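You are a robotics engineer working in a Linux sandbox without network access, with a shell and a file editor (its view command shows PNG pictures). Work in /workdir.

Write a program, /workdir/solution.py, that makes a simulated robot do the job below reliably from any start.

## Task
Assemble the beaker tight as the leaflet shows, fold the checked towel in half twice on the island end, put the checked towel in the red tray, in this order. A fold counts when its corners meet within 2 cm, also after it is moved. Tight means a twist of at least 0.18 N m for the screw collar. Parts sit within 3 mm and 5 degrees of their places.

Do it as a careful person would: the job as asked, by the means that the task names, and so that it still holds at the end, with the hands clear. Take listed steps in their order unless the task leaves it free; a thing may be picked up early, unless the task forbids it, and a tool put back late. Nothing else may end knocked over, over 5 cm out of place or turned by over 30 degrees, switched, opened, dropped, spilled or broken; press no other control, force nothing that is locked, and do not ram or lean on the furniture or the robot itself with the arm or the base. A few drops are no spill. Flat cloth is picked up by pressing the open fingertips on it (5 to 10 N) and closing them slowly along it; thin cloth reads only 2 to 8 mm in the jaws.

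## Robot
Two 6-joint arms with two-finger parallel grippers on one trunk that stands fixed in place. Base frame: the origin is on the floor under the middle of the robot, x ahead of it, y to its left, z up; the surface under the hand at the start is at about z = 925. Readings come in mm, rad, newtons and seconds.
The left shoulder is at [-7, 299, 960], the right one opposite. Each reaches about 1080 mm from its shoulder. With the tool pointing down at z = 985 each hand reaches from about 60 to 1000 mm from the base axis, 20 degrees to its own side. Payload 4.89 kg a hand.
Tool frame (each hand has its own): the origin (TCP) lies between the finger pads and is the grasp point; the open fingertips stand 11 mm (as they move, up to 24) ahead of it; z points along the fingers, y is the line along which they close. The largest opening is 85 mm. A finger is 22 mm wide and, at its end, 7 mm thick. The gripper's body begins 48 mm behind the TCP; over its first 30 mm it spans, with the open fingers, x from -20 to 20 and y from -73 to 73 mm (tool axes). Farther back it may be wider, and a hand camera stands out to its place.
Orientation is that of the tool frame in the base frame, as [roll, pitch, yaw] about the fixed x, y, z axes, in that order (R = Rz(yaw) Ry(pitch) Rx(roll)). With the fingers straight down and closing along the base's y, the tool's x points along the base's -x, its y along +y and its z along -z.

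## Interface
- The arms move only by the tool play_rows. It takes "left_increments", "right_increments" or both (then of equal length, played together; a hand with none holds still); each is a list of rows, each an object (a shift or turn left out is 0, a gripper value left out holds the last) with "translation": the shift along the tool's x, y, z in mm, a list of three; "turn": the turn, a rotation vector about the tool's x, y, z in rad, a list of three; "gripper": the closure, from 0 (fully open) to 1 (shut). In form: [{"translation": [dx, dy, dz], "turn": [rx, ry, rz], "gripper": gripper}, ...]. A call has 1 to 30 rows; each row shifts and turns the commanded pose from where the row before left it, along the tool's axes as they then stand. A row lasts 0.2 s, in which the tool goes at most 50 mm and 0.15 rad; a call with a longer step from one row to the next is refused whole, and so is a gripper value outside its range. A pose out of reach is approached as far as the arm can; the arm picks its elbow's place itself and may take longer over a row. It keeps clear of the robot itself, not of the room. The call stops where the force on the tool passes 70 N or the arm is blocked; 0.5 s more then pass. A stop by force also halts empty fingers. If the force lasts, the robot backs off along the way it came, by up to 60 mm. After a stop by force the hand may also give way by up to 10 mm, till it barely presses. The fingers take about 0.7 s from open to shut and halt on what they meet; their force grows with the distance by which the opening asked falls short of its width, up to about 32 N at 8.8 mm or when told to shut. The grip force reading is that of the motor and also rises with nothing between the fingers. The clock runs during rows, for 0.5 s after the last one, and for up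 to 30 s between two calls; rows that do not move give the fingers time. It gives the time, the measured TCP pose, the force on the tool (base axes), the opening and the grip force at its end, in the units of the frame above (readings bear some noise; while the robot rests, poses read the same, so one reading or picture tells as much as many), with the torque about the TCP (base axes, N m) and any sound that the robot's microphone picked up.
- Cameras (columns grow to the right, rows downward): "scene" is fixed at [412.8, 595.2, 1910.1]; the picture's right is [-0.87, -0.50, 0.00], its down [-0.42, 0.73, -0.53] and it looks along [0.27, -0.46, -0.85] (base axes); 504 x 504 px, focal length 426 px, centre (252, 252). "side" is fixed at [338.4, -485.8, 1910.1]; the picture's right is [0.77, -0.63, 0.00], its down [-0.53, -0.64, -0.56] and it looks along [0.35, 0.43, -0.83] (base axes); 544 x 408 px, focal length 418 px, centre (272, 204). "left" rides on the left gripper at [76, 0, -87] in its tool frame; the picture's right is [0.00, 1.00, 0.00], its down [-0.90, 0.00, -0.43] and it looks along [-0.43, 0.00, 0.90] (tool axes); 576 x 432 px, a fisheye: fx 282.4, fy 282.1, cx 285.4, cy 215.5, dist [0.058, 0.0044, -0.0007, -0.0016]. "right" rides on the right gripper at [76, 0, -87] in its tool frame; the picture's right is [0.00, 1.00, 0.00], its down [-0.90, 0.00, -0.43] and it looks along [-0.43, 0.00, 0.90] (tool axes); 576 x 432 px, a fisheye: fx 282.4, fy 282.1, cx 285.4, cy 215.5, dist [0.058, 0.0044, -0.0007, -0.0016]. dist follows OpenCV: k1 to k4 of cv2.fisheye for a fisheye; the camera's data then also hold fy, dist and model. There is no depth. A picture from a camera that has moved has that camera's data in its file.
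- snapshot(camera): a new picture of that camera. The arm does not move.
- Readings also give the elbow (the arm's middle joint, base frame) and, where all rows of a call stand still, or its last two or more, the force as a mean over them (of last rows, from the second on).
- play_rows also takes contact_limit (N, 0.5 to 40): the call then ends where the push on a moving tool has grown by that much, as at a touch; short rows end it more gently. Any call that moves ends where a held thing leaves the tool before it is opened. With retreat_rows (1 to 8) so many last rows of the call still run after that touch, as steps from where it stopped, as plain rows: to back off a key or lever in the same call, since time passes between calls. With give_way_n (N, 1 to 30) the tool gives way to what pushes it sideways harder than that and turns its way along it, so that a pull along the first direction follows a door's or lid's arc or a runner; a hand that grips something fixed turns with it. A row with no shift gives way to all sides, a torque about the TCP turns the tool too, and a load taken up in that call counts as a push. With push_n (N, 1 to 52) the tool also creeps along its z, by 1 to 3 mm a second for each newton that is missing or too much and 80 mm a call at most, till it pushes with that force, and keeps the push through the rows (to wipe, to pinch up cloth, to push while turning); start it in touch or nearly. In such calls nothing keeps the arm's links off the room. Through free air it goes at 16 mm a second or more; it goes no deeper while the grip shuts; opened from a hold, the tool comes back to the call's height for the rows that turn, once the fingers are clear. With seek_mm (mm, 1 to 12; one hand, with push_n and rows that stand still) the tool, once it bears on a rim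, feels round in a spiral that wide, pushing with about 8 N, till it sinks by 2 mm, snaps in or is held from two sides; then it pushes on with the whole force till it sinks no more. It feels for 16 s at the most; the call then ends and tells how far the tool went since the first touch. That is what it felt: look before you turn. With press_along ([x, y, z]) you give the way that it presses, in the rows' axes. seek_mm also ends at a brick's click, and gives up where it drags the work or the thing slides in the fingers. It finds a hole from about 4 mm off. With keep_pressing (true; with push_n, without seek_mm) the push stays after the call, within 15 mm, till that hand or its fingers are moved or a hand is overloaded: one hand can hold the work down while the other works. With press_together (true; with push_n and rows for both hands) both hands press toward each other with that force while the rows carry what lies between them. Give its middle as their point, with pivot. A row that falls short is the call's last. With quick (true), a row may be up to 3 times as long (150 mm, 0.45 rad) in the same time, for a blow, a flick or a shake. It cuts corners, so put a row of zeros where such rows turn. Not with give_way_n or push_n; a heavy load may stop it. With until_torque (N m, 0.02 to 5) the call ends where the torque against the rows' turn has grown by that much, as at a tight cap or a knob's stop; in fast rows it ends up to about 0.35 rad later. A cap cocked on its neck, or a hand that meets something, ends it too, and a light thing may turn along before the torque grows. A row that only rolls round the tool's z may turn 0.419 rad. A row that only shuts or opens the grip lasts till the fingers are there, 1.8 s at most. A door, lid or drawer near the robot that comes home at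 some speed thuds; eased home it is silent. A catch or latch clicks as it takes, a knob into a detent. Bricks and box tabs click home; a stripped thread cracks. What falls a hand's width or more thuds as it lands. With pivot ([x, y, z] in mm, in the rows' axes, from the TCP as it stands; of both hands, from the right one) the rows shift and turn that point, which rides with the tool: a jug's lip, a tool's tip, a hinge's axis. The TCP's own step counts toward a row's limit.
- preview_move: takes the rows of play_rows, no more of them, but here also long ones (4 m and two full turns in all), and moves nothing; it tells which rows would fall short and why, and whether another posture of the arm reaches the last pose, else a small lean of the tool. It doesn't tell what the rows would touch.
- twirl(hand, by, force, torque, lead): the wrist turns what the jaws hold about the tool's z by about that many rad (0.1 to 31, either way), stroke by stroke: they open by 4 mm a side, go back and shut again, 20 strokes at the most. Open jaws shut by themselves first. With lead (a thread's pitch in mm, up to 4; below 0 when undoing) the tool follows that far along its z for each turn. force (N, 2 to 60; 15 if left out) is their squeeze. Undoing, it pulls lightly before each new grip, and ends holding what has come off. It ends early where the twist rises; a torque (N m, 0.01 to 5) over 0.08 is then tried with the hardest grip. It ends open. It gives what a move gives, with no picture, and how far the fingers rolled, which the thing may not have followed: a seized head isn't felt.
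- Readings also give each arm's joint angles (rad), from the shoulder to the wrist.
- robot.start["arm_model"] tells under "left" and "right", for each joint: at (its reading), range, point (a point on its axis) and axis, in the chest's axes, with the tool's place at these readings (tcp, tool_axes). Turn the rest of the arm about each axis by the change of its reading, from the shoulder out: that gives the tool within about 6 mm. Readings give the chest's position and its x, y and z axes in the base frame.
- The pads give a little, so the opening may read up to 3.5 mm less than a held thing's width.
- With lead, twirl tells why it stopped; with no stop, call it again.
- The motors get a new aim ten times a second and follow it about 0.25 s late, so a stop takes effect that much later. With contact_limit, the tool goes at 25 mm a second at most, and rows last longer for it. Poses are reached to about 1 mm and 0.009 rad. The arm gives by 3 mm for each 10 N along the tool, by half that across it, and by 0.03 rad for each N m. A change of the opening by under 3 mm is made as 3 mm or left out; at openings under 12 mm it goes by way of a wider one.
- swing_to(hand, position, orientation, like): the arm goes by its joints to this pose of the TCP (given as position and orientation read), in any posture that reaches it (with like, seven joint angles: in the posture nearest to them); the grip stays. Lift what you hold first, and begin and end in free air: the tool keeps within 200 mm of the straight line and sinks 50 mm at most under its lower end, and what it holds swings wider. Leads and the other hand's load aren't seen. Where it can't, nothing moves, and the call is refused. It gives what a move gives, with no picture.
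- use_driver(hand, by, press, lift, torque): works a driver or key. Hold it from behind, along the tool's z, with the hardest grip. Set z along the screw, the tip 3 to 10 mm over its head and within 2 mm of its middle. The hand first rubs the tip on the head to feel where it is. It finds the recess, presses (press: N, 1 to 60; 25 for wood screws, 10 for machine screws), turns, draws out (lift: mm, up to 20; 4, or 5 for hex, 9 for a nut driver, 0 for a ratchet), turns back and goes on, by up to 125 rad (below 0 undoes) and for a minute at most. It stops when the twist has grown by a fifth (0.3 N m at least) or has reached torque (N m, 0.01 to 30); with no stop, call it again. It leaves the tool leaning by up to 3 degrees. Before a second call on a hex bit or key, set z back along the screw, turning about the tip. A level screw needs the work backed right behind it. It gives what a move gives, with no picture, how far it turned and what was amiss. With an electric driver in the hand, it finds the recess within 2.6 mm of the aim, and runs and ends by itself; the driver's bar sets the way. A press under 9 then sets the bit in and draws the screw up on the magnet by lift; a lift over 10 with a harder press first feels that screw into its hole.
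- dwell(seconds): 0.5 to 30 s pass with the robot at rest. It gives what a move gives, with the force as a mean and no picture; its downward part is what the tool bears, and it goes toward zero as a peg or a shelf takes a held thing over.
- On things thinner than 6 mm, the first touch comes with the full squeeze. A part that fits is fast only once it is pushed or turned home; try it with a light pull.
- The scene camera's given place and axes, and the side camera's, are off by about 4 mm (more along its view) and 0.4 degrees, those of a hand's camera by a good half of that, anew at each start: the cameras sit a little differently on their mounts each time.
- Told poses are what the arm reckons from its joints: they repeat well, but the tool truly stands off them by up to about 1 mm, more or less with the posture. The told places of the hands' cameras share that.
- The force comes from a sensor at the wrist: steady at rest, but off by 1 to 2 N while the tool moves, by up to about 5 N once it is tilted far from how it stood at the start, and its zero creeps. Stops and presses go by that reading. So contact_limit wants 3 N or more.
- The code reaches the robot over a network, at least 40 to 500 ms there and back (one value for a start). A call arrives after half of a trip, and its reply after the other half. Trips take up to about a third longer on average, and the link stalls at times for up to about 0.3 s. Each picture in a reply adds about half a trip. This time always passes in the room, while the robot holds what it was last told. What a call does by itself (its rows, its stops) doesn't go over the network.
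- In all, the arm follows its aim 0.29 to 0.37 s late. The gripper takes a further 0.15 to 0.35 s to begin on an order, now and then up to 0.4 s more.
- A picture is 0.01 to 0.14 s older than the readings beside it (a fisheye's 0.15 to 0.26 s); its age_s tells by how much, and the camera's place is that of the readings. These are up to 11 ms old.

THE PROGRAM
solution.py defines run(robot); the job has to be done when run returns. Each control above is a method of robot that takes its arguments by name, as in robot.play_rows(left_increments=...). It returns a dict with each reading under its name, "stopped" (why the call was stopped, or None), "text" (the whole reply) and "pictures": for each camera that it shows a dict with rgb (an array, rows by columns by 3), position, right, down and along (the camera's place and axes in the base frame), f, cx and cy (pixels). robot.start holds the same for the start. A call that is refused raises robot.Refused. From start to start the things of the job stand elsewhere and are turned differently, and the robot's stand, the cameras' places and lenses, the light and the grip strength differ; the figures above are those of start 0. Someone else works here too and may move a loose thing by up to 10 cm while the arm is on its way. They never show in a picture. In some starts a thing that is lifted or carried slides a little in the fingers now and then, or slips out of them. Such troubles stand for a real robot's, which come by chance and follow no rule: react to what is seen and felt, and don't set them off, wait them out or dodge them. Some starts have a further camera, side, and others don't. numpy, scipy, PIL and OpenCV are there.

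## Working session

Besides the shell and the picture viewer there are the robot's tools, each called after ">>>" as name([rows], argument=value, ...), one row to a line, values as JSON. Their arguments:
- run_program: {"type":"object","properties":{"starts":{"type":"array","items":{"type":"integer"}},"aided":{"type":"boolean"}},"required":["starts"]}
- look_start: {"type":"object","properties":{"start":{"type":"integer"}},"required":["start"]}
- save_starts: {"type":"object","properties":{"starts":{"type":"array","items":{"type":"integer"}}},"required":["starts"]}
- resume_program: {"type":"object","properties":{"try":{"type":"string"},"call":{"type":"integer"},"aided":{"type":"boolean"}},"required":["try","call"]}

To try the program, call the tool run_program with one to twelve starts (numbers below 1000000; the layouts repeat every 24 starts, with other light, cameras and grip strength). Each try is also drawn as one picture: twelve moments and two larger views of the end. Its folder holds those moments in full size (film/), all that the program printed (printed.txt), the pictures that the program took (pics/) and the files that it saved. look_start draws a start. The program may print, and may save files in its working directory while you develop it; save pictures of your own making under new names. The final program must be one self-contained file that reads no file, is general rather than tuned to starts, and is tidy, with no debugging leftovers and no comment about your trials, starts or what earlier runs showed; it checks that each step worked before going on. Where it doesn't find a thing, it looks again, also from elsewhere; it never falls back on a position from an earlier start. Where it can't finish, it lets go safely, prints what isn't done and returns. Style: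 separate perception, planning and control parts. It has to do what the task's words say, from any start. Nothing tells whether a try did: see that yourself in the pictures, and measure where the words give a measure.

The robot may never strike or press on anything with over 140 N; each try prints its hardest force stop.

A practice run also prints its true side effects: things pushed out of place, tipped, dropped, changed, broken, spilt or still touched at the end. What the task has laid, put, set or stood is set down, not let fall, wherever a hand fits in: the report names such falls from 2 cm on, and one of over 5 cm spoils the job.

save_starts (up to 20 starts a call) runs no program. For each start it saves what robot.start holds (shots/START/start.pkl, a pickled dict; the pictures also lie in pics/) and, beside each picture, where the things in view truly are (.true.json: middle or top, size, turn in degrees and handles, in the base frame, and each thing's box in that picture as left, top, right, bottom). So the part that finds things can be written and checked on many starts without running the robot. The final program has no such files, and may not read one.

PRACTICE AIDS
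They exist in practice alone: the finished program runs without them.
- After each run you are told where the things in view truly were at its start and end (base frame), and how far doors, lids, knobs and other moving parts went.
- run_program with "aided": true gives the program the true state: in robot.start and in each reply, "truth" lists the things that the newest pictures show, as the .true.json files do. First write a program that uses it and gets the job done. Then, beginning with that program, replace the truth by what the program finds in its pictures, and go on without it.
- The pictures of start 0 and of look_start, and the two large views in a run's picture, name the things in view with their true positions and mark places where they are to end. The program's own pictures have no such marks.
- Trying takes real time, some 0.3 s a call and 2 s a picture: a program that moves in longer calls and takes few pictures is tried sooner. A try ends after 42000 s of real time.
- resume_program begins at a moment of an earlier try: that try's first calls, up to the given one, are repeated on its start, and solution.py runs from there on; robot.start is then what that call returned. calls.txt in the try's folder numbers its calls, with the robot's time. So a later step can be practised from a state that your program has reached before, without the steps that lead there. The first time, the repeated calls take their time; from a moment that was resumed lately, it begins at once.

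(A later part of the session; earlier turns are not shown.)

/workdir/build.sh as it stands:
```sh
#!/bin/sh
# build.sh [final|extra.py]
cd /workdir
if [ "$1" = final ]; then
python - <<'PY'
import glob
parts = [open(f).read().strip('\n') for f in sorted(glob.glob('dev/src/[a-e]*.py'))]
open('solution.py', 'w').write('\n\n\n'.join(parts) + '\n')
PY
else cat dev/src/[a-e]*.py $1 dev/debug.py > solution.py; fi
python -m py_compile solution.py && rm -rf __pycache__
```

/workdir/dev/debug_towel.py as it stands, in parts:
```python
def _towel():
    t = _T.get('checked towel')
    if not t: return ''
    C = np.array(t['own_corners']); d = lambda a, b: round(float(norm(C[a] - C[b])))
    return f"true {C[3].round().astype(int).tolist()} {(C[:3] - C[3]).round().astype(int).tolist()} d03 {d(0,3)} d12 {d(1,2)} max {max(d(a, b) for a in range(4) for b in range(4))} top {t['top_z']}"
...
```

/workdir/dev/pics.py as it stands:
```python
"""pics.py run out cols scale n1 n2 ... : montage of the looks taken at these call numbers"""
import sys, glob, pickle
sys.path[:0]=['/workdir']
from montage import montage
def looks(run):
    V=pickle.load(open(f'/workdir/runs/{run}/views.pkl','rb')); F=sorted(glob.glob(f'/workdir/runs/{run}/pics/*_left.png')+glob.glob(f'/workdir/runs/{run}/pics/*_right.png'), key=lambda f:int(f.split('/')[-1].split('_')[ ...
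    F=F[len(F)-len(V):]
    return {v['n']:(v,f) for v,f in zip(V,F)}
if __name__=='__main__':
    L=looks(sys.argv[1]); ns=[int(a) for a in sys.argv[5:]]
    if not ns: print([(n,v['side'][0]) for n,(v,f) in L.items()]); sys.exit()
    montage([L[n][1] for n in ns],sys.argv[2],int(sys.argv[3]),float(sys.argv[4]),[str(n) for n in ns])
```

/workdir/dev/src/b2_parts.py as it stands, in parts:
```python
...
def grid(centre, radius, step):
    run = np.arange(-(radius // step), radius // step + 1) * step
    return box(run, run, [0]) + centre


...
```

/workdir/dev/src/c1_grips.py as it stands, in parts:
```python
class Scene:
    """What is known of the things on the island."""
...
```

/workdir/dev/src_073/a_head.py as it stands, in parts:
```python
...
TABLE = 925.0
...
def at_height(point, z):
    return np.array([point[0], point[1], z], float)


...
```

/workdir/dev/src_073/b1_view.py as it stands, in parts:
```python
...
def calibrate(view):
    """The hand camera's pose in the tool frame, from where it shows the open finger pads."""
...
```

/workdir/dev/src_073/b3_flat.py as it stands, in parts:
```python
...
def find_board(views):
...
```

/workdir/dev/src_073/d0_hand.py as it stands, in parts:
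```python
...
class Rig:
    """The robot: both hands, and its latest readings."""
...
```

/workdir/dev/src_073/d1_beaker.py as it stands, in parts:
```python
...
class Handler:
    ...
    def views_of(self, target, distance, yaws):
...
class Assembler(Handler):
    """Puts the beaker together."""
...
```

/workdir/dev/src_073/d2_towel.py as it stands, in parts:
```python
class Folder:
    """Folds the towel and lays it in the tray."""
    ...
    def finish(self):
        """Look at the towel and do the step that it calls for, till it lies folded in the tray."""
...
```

```bash
cd /workdir && cat dev/pv.py; ls runs/080_start69/pics | tail -14; sed -n 325,348p runs/080_start69/calls.txt | cut -c1-200; cat dev/xt.py dev/xt2.py dev/xt3.py | head -60; cat dev/lab.py
```

```text
"""pv.py run:n run:n ... [c=3] [s=1]: whole looks by call number -> v/a.png"""
import sys, glob; sys.path[:0]=['/workdir','/workdir/dev']
from pics import looks; from montage import montage
F=[];N=[];c=3;s=1.0
for a in sys.argv[1:]:
    if a[:2]=='c=': c=int(a[2:]); continue
    if a[:2]=='s=': s=float(a[2:]); continue
    r,_,ix=a.partition(':'); r=glob.glob(f'/workdir/runs/{r}*')[0].split('/')[-1]
    L=looks(r); ns=[min(L,key=lambda k:abs(k-int(i))) for i in ix.split(',')]
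    F+=[L[n][1] for n in ns]; N+=[f'{r[:3]}/{r[9:]}:{n}' for n in ns]
montage(F,'/workdir/v/a.png',c,s,N)
407_left.json
407_left.png
411_left.json
411_left.png
424_left.json
424_left.png
439_left.json
439_left.png
453_left.json
453_left.png
456_left.json
456_left.png
459_left.json
459_left.png
325 585.6 s play_rows
326 586.7 s play_rows
327 588.0 s play_rows
328 590.4 s play_rows
329 594.1 s play_rows
330 595.0 s play_rows
331 597.0 s play_rows
332 599.3 s play_rows
333 604.7 s play_rows
334 605.6 s play_rows
335 605.8 s snapshot
336 611.4 s play_rows
337 612.9 s play_rows
338 615.5 s play_rows
339 617.6 s play_rows
340 620.0 s play_rows
341 623.5 s play_rows
342 627.6 s play_rows
343 628.5 s play_rows
344 628.7 s snapshot
345 632.3 s play_rows
346 633.2 s play_rows
347 633.4 s snapshot
348 638.2 s play_rows

def run(robot):
    """towel only: the parts stay on the board"""
    rig, scene = Rig(robot), Scene()
    rig.left.calibrate(Pose(np.array([430.0, 330, 1230]), pointing_down(0, 0.15)))
    rig.right.calibrate(Pose(np.array([470.0, -330, 1230]), pointing_down(0, 0.15)))
    job = Assembler(rig.right, scene)
    scene.board = find_board(job.views_of(at_height([760, -330], TABLE), 400, (0.9, -0.9, 0)))
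    scene.clutter = grid(scene.board.centre + 115 * Z, 120, 30)
    Folder(rig, scene).finish()
    DEBUG(_towel())

def run(robot):
    """towel only; in about half of the starts the first pinch of the second fold is given up"""
    rig, scene = Rig(robot), Scene()
    rig.calibrate()
    job = Assembler(rig.right, scene)
    scene.board = find_board(job.views_of(at_height([760, -330], TABLE), 400, (0.9, -0.9, 0)))
    scene.clutter = grid(scene.board.centre + 115 * Z, 120, 30)
    folder = Folder(rig, scene)
    if int(robot.start['left_position'][0] * 10) % 2:
        folder.poor_pinches = 1; folder.LEAST_OPENING = {1: (0.8, 0.8), 2: (99, 4.2)}; DEBUG('forced retry')
    pat = folder.pat
    def patted(*a):
        rig.left.look(); DEBUG('before pat', _towel()); pat(*a); rig.left.look(); DEBUG('after pat', _towel(), a[0])
    folder.pat = patted
    folder.finish()
    DEBUG(_towel())

def run(robot):
    """cup aside, first fold, then pinch and undo a few times, then the second fold"""
    rig, scene = Rig(robot), Scene()
    rig.calibrate()
    job = Assembler(rig.right, scene); job.survey()
    for _ in range(4):
        with suppress(Trouble): job.stand_cup_aside(); break
    folder = Folder(rig, scene); folder.LEAST_OPENING = {1: (0.8, 0.8), 2: (2, 2)}
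    folder.fold_away(folder.survey()); towel = folder.survey(); hand = rig.left; folder.park(rig.right)
    for k in range(4):
        pinch = Pinch(towel.corners[1], towel.leftward, -towel.forward, towel.size[0] / 2 - 5, 1, 50, 2)
        folder.pinch({hand: pinch}); hand.look(); DEBUG('shut', _towel())
        openings = np.r_[5, np.linspace(12, 56, 9)]
        rows = rows_along([pinch.astride(0, w) for w in openings])
        hand.play([dict(row, gripper=closure(w)) for row, w in zip(rows, openings[1:])] + [STILL] * 3, push_n=6)
        hand.rise(100); hand.look(); DEBUG('undone', _towel())
    folder.fold_across(folder.survey()); folder.survey()
hand = rig.left
def corners(): return np.array(_T['checked towel']['own_corners'])
def state(tag, look=True):
    if look: hand.look()
    C = corners(); t = _T['checked towel']
    msg = f"{tag}: gap {norm(C[:, None] - C).max():.0f} rel {(C[:3] - C[3]).astype(int).tolist()} z3 {C[3, 2] - TABLE:.0f} top {t['top_z'] - TABLE:.0f} open {t['lies_open']} w {hand.opening:.1f}"
    DEBUG(msg); return msg
def tips():
    return [round(float(hand.pose(np.array([0, s * hand.opening / 2, tip_ahead(hand.opening)]))[2] - TABLE), 1) for s in (-1, 1)]
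def felt(tag): DEBUG(tag, 'w', hand.opening, 'tips', tips(), 'F', hand.read('ft_force'), 'M', hand.read('moment') * 1000)
def frame():
    """the corner stack, and the ways along the long and the short edge"""
    towel = find_towel([hand.look()]); DEBUG(towel)
    fw, lf, C = towel.forward, towel.leftward, corners()
    c = at_height(C.mean(0), TABLE); c += fw * ((C - c) @ fw).max() + lf * ((C - c) @ lf).max()
    return c, -lf, -fw
def take(point, inward, side, w, push=10, lean=0.0, layers=4, step=5.0):
    hand.set_opening(w)
    job.go(hand, tips_at(point, 60, inward, side, lean))
    hand.move(tips_at(point, 25, inward, side, lean), step=10)
    hand.trim(tips_at(point, 22, inward, side, lean))
    hand.move(tips_at(point, 4 + layers - tip_ahead(0) + tip_ahead(w), inward, side, lean), step=8)
    hand.play([STILL] * 6, push_n=push); felt('pressed'); hand.look()
    shares = np.linspace(closure(w), 1, int(w / step) + 1)[1:]
    hand.play([{'gripper': s} for s in shares] + [STILL] * 2, push_n=push); felt('closed')
    hand.set_opening(0)
def spread(w, push=6, step=5.0):
    hand.play([STILL] * 6, push_n=push); felt('down')
    shares = np.linspace(closure(hand.opening), closure(w), int(w / step) + 1)[1:]
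    hand.play([{'gripper': s} for s in shares] + [STILL] * 2, push_n=push); felt('spread')
def both(back, inset, w, push=10, slant=0.0, wide=None, push2=6, lean=0.0, swap=False, step=5.0):
    c, long, short = frame(); job.park(rig.right); state('start', False)
    far = c + 210 * long + 148 * short
    if swap: long, short = short, long
    inward = np.cos(slant) * long + np.sin(slant) * short
    point = c + inset * short + (back + w / 2) * inward
    side = -1
    take(point, inward, side, w, push, lean, step=step); print(state('shut'))
    trail = far - point; h = norm(trail)
    at = lambda a, z: tips_at(point + a * trail, z, inward, side)
    hand.move(at(0, 35), step=8); state('35')
    hand.move(*[at(a, z * h) for a, z in ((0.3, 0.62), (0.7, 1.0), (0.85, 1.35))], step=12); print(state('hang'))
    if norm(corners()[:, None] - corners()).max() > 70: return
    hand.move(*[at(a, z * h) for a, z in ((1, 1.35), (1, 1.12), (0.845, 0.96), (0.44, 0.65), (0.1, 0.28))], at(0, 10), step=10); state('laid')
    spread(wide or w, push2); state('spread')
    hand.rise(120); print(state('end'))
def chord(s, w=84, push=8, step=4.0, side=None, follow=0.0, low=10):
    c, long, short = frame(); job.park(rig.right); state('start', False)
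    far = c + 210 * long + 148 * short
    d, e = unit(long + short), unit(long - short)
    point = c + s * d
    side = side or (1 if np.cross(Z, e) @ d > 0 else -1)      # camera over the cloth
    take(point, e, side, w, push, 0.0, layers=2, step=step); print(state('shut'))
    if hand.opening < 0.8: return
    trail = far - point; h = norm(trail)
    at = lambda a, z: tips_at(point + a * trail, z, e, side)
    hand.move(at(0, 35), step=8); state('35')
    hand.move(*[at(a, z * h) for a, z in ((0.3, 0.62), (0.7, 1.0), (0.85, 1.35))], step=12); print(state('hang'))
    if norm(corners()[:, None] - corners()).max() > 70: return
    hand.move(*[at(a, z * h) for a, z in ((1, 1.35), (1, 1.12), (0.845, 0.96), (0.44, 0.65), (0.1, 0.28))], at(-0.1, low), step=10); state('laid')
    hand.set_opening(70); state('open')
    hand.rise(100); print(state('end'))
def astride(point, inward, side, height, w, drop, w0, hand=hand):
    """inner fingertip at the point, outer one lower by drop"""
    R = tips_at(point, 0, inward, side, drop / max(w, 30)).R
    inner = R @ [0, np.sign(R[:, 1] @ inward) * w / 2, tip_ahead(w0)]
    return Pose(at_height(point, TABLE + height) - inner, R)
def share(inward, hand=hand):
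    """load on the inner finger minus that on the outer one"""
    F, M = hand.read('ft_force'), 1000 * hand.read('moment')
    M = M - np.cross(tip_ahead(hand.opening) * hand.pose.axis, F)
    return (M @ np.cross(inward, Z)) / (hand.opening / 2 + 3)
def sweep_in(edge, inward, side, w, drop, push=12, out=4, slide=0.0, stages=1, want=0.0, hand=hand, step=3.3):
    point = edge + (w - out) * inward
    A = lambda h, o=w, d=None, back=0: astride(point - back * inward, inward, side, h, o, drop if d is None else d, w, hand)
    hand.set_opening(w); job.go(hand, A(60)); hand.move(A(28), step=10); hand.trim(A(24)); hand.move(A(6 + drop), step=8)
    hand.play([STILL] * 7, push_n=push); felt('pressed'); DEBUG('share', share(inward, hand))
    for _ in range(4):
        off = share(inward, hand) - want
        if abs(off) < 0.3 * push: break
        new = drop + np.clip(0.1 * off, -1, 1)
        hand.play(rows_along([A(0), A(0, d=new)]) + [STILL] * 4, push_n=push); drop = new
        felt('leaned'); DEBUG('share', share(inward, hand), 'drop', drop)
    hand.look()
    ws = np.r_[np.linspace(w, 12, int((w - 12) / step) + 1), 5]
    rows = rows_along([A(0, o, back=slide * (w - o)) for o in ws])
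    rows = [dict(row, gripper=closure(o if o > 6 else 0)) for row, o in zip(rows, ws[1:])]
    for part in np.array_split(np.arange(len(rows)), stages):
        hand.play([rows[k] for k in part] + [STILL] * 2, push_n=push); felt('closing'); DEBUG('share', share(inward, hand))
        if stages > 1: state('stage')
    hand.set_opening(0)
    return point - slide * (w - 5) * inward
def tip(w=80, drop=3.0, slant=np.pi / 4, inset=0, lay=True, flip=True, stroke=None, low=14, **k):
    c, long, short = frame(); job.park(rig.right); state('start', False)
    far = c + 210 * long + 148 * short
    inward = np.cos(slant) * long + np.sin(slant) * short
    point = sweep_in(c + inset * short, inward, -1, w, drop, **k); print(state('shut'))
    trail = far - (c + inset * short + (w - 4) * inward); h = norm(trail)
    at = lambda p, z: tips_at(p, z, inward, -1)
    hand.move(at(point, 35), step=8); state('35')
    hand.move(*[at(point + a * trail, z * h) for a, z in ((0.3, 0.62), (0.7, 1.0), (0.85, 1.35))], step=12); print(state('hang'))
    if norm(corners()[:, None] - corners()).max() > 70 or not lay: return
    top = point + 0.85 * trail
    if flip: trail = trail - 2 * (trail @ inward) * inward; top = top + 120 * -Y * 0
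    end = top - trail if not flip else top - 0.5 * trail
    hand.move(*[at(end + a * trail, z * h) for a, z in ((1, 1.35), (1, 1.12), (0.845, 0.96), (0.44, 0.65), (0.1, 0.28))], at(end, low), step=10); state('laid')
    hand.set_opening(30); state('open')
    way = inward if flip else -inward
    hand.move(at(end + (stroke or w + 10) * way, low), step=8); state('stroked')
    hand.rise(100); print(state('end'))
def end(w=50, inset=65, drop=3.0, opening=36, stroke=20, low=12, iron=True, **k):
    c, long, short = frame(); job.park(rig.right); s0 = state('start', False)
    point = sweep_in(c + inset * short, long, -1, w, drop, **k); state('shut')
    h = 210 - (w - 4)
    at = lambda a, z: tips_at(point + a * h * long, z, long, -1)
    hand.move(at(0, 30), step=8); state('30')
    hand.move(*[at(a, z * h) for a, z in ((0.3, 0.62), (0.7, 1.0), (0.9, 1.45))], step=12); s1 = state('hang')
    if norm(corners()[:, None] - corners()).max() > 90: print(s0, s1); return
    hand.move(*[at(a + 0.2, z * h) for a, z in ((1, 1.45), (1, 1.15), (0.845, 0.96), (0.44, 0.65), (0.1, 0.28))], at(0.1, low), step=10); state('laid')
    hand.set_opening(opening); state('open')
    hand.move(at(0.1 - stroke / h, low), step=8); state('stroked')
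    hand.rise(100); s2 = state('end')
    print(s0[:50], '|', s1[:13], '|', s2)
def trailer(hitch, heading_, path, L=140, step=12):
    """hitch points and headings along a polyline"""
    out, rear = [], hitch - L * heading_
    for goal in path:
        n = int(norm(goal - hitch) / step) + 1
        for p in np.linspace(hitch, goal, n + 1)[1:]:
            h = unit((p - rear) * [1, 1, 0]); rear = p - L * h; out.append((p, h))
        hitch = goal
    return out
def crease(w=44, drop=2.8, inset=75, **k):
    towel = find_towel([hand.look()]); job.park(rig.right); s0 = state('start', False)
    fw, lf = towel.forward, towel.leftward
    point = sweep_in(at_height(towel.corners[1], TABLE) - inset * fw, lf, k.pop('side', 1), w, drop, **k); state('shut')
    return s0, point, lf
def tow(**k):
    side = k.get('side', 1)
    s0, point, lf = crease(**k)
    tray = scene.tray; a = long_axis(tray); b = np.cross(Z, a); T = at_height(tray.centre, TABLE)
    hand.move(tips_at(point, 14, lf, side), step=6); state('up')
    P = lambda x, y, z: at_height(T + x * a + y * b, TABLE + z)
    me = at_height(point, TABLE + 14)
    legs = [[me + [60, -50, 0], me + [140, -20, 0], me + [150, 70, 0]], [me + [90, 150, 0], me + [0, 180, 0]], [P(-250, -120, 14), P(-260, 20, 14), P(-235, 90, 14)],
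            [P(-180, 85, 45), P(-120, 45, 55)], [P(-30, 10, 55)], [P(50, 0, 55)], [P(95, 0, 40), P(100, 0, 18)]]
    h = -lf
    for leg in legs:
        way = trailer(me, h, leg); me, h = way[-1]
        hand.move(*[tips_at(p, p[2] - TABLE, -d, side) for p, d in way], step=13); DEBUG('at', me, h, hand.joints); state('leg')
    hand.set_opening(40); state('open')
    hand.move(hand.pose.shifted(20 * h), step=8); hand.rise(120); print(s0[:50], '|', state('end'))
def reach_of(z): return np.interp(z, [14, 55, 80, 100, 120, 150], [132, 121, 111, 100, 87, 62])
def held(side=-1):
    return tips_of(hand.pose), -unit(np.cross(side * hand.pose.R[:, 0], Z) * [1, 1, 0])
def haul(pivot, angle, z, keys, side=-1, step=10):
    """keys: (pivot, angle, height); the hitch stands ahead of the pivot"""
    poses = []
    for p2, a2, z2 in keys:
        n = int(max(norm(p2 - pivot) / step, abs(a2 - angle) * 120 / step, abs(z2 - z) / step)) + 1
        for s in np.arange(1, n + 1) / n:
            p, a, h = pivot + s * (p2 - pivot), angle + s * (a2 - angle), z + s * (z2 - z)
            poses.append(tips_at(p + reach_of(h) * heading(a), h, -heading(a), side))
        pivot, angle, z = p2, a2, z2
    hand.move(*poses, step=2 * step); state(f'haul {np.degrees(angle):.0f} {z}')
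    return pivot, angle, z
def side_entry(high=90, spin=14, inner=100, back=55):
    me, h = held(); a0 = np.arctan2(h[1], h[0])
    tray = scene.tray; a = long_axis(tray); b = np.cross(Z, a); T = at_height(tray.centre, TABLE); at = np.arctan2(a[1], a[0])
    S = (me - reach_of(14) * h, a0, 14)
    gate = T - back * a - 260 * b
    S = haul(*S, [(S[0] + 40 * h, a0, spin), (gate + [0, -40, 0], at, spin), (gate, at + np.pi / 2, spin)])
    S = haul(*S, [(gate, at + np.pi / 2, high)])
    S = haul(*S, [(T - back * a - 120 * b, at + np.pi / 2, high)])
    S = haul(*S, [(T - back * a, at + np.pi / 2, inner)])
    S = haul(*S, [(T - back * a, at, inner)])
    S = haul(*S, [(T - 48 * a, at, 18)])
    hand.set_opening(36); hand.rise(120); print(state('end'))
def smooth(ahead, aside, by, lateral=0.0, push=3, w=60, floor=4):
    """press on the top layer at a place measured from the bottom corner, and slide"""
    tray = scene.tray; a = long_axis(tray); b = np.cross(Z, a)
    hand.look(); spot = at_height(corners()[3], TABLE) + ahead * a - aside * b
    hand.set_opening(w)
    pose = lambda z: tips_at(spot, z - tip_ahead(0) + tip_ahead(w), b, -1)
    job.go(hand, pose(60)); hand.move(pose(floor + 12), step=8)
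    hand.play([STILL] * 10, push_n=push); felt('on'); state('pressed')
    n = int(np.hypot(by, lateral) / 3) + 1
    hand.play([{'translation': list(hand.pose.R.T @ (-by * a + lateral * b) / n)}] * n + [STILL] * 2, push_n=push); felt('slid'); state('slid')
    hand.rise(60); print(state('smoothed'))
def edge_x(): return _EDGE
def previews(xe=275):
    for tilt in (35, 45, 60):
        for yaw in (0, -30):
            out = []
            for y in (-50, 50, 150, 250):
                R = pointing_down(np.radians(yaw), np.radians(tilt)) @ turned(np.pi / 2 * Z)
                ok = ''
                for flip in (0, np.pi):
                    g = Pose(np.array([xe - 60, y, TABLE - 5.0]), R @ turned(flip * Z))
                    r = rig.robot.preview_move(left_increments=rows_along([hand.pose, Pose(at_height(g.p + 100 * X, 1100), g.R), g]))
                    DEBUG(tilt, yaw, y, flip, hand.arm.solve(g, 0.05)); print(r['text'][:300].replace('\n', ' '), file=_LOG)
def slide(centre, goal, turn, push=7, yaw=0.0, w=WIDEST, floor=0):
    hand.set_opening(w)
    pose = lambda p, a, z: Pose(at_height(p, TABLE + z + tip_ahead(w)), pointing_down(a))
    job.go(hand, pose(centre, yaw, 60)); hand.move(pose(centre, yaw, 12 + floor), step=10)
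    hand.play([STILL] * 9, push_n=push); felt('on')
    n = int(max(norm(goal - centre) / 9, abs(turn) / 0.08)) + 1
    rows = rows_along([pose(centre + s * (goal - centre), yaw + s * turn, 0) for s in np.linspace(0, 1, n + 1)])
    hand.play(rows + [STILL] * 2, push_n=push); felt('slid'); state('slid')
    hand.rise(120)
def to_edge(xe=275, over=35, y=80):
    towel = find_towel([hand.look()]); job.park(rig.right); state('start', False)
    a = np.arctan2(towel.forward[1], towel.forward[0]); c = at_height(towel.centre, TABLE)
    mid = np.array([xe + 170, y, TABLE])
    slide(c, mid, np.pi / 2 - a, yaw=a - np.pi / 2 * 0)
    DEBUG(corners()[3], 'meant', mid + [-105, 75, 0])
    slide(mid, np.array([xe + 105 - over, y, TABLE]), 0, yaw=np.pi / 2)
    print(state('at edge'), corners()[3])
def by_tip(tip, yaw, tilt, w, upper=1):
    """upper fingertip (upper=1) or the middle (0) at a place; closing in the vertical plane"""
    R = pointing_down(yaw, tilt) @ turned(-np.pi / 2 * Z)
    s = np.sign(R[:, 1] @ heading(yaw))
    return Pose(np.array(tip, float) - R @ [0, upper * s * w / 2, tip_ahead(w)], R)
def faces(xe, y, tilt=55, w=70, high=7, yaw=0.0):
    tilt = np.radians(tilt)
    U = lambda x, z, o=w: by_tip([xe + x, y, TABLE + z], yaw, tilt, o)
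    hand.set_opening(w); job.go(hand, U(-30, 130)); hand.move(U(-40, 35), step=15); state('before')
    hand.move(U(-3, 30), step=8); hand.trim(U(-3, 28)); hand.move(U(-3, high), step=6); felt('astride'); state('astride')
    ws = np.r_[np.linspace(w, 12, int((w - 12) / 5) + 1), 5]
    rows = [dict(row, gripper=closure(o if o > 6 else 0)) for row, o in zip(rows_along([U(-3, high, o) for o in ws]), ws[1:])]
    hand.play(rows + [STILL] * 3); hand.set_opening(0); felt('shut'); return state('shut')
def deliver(hold, far, tilt=55, end_tilt=35, low=8, yaw0=0.0, opening=16, hang_tilt=20):
    """hold: inset of the tips from the corner (along long, along short)"""
    me = tips_of(hand.pose); trail = far - me; h = norm(trail)
    P = lambda p, z, t, yaw: by_tip(at_height(p, TABLE + z), yaw, np.radians(t), 0, 0)
    hand.move(P(me, 30, tilt, yaw0), step=8); state('30')
    hand.move(*[P(me + a * trail, z * h, t, yaw0) for a, z, t in ((0.3, 0.62, 40), (0.7, 1.0, hang_tilt), (0.85, 1.3, hang_tilt))], step=12); s1 = state('hang')
    if norm(corners()[:, None] - corners()).max() > 70: print(s1); return
    tray = scene.tray; a = long_axis(tray); b = np.cross(Z, a); T = at_height(tray.centre, TABLE)
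    end = T - (105 - hold[0]) * a + (75 - hold[1]) * b; lay = (210 - hold[0]) * a - (150 - hold[1]) * b
    yaw = yaw0 + np.arctan2(lay[1], lay[0]) - np.arctan2(trail[1], trail[0])
    hand.travel(P(end + lay, 1.3 * h, hang_tilt, yaw), 0, 15); state('over')
    hand.move(*[P(end + s * lay, 4 + z * h, t, yaw) for s, z, t in ((1, 1.05, hang_tilt), (0.845, 0.92, hang_tilt), (0.44, 0.62, end_tilt), (0.1, 0.27, end_tilt))], P(end, 4 + low, end_tilt, yaw), step=10); felt('laid'); state('laid')
    hand.set_opening(opening); state('open')
    hand.move(hand.pose.shifted(-45 * hand.pose.axis), step=6); state('drawn')
    hand.rise(100); print(s1[:9], '|', state('end'), 'corner off', (corners()[3] - (T - 105 * a + 75 * b))[:2])
def diag(xe=275, over=40, y=0, **k):
    hand.look(); c = at_height(corners()[3], TABLE) + [105, -75, 0]; t = np.arctan2(75, 105)
    slide(c, np.array([xe + 129 - over, y, TABLE]), t, yaw=np.pi / 2 - 0.6); s0 = state('at edge'); C = corners().mean(0)
    print(s0[:50], '|', faces(xe, C[1])[:70])
    inset = xe - 3 - corners()[3][0] if 0 else over - 3
    deliver(inset * np.array([105, 75]) / 129, np.array([xe + 258 - over, y, TABLE]), **k)
def straight(xe=275, over=32, y=20, **k):
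    hand.look(); c = at_height(corners()[3], TABLE) + [105, -75, 0]
    slide(c, np.array([xe + 105 - over, y - 75, TABLE]), 0, yaw=np.pi / 2); s0 = state('at edge'); C = corners().mean(0)
    print(s0[:50], '|', faces(xe, C[1] - 16)[:70])
    deliver((over - 3, 16), np.array([xe + 210 - over, y - 150, TABLE]), **k)
def tips_of(tool): return at_height(tool(tip_ahead(0) * Z), TABLE)
def leave(out=35, up=12, pitch=0.3, w=16, press=0, step=5):
    tip = hand.pose(tip_ahead(0) * Z); way = unit(at_height(hand.pose.axis, 0)); yaw = np.arctan2(way[1], way[0])
    s0 = state('laid'); hand.set_opening(w); state('open')
    if out: hand.move(by_faces(tip - out * way + up * Z, yaw, pitch), step=step); felt('stroked'); state('stroked')
    hand.move(backed_off(hand.pose, 45), step=6); hand.rise(60); s1 = state('left')
    print(s1)
    if press:
        hand.set_opening(14)
        p = lambda z: by_faces(at_height(tip - 18 * way, TABLE + z), yaw + np.pi / 2, 0.0)
        hand.move(p(60)); hand.move(p(22), step=8); hand.play([STILL] * 8, push_n=press); felt('pressed'); state('pressed'); hand.rise(80); print(state('after'))
def from_edge(edge, corner):
    job.edge = edge; job.bring_to_edge = lambda t: np.array(corner, float); job.park = lambda h: None
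    job.lay_in_tray(None); print(state('end')); DEBUG(job.survey().folds)
```

```bash
cd /workdir && python dev/pv.py 080_start69:335,344,347,364,409 080_start68:347 s=0.9
```

```text
(no output)
```

View /workdir/v/a.png

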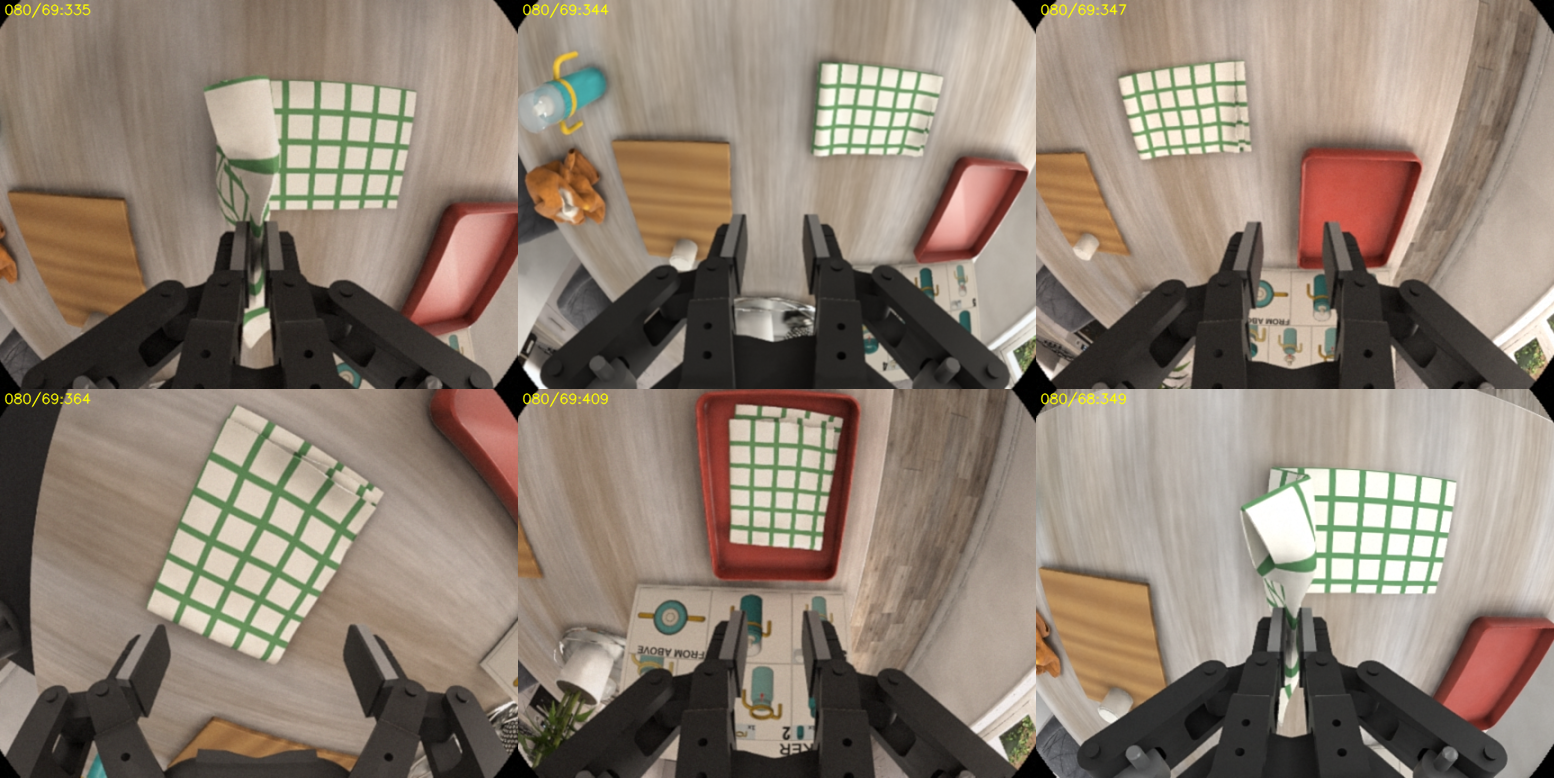

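```bash
cd /workdir; cat > dev/xt4.py <<'EOF'

def run(robot):
    """towel only, no pats"""
    rig, scene = Rig(robot), Scene()
    rig.calibrate()
    job = Assembler(rig.right, scene)
    scene.board = find_board(job.views_of(at_height([760, -330], TABLE), 400, (0.9, -0.9, 0)))
    scene.clutter = grid(scene.board.centre + 115 * Z, 120, 30)
    folder = Folder(rig, scene)
    folder.pat = lambda *a: None
    folder.finish()
    print(_towel())
EOF
./build.sh dev/xt4.py
```

```text
(no output)
```

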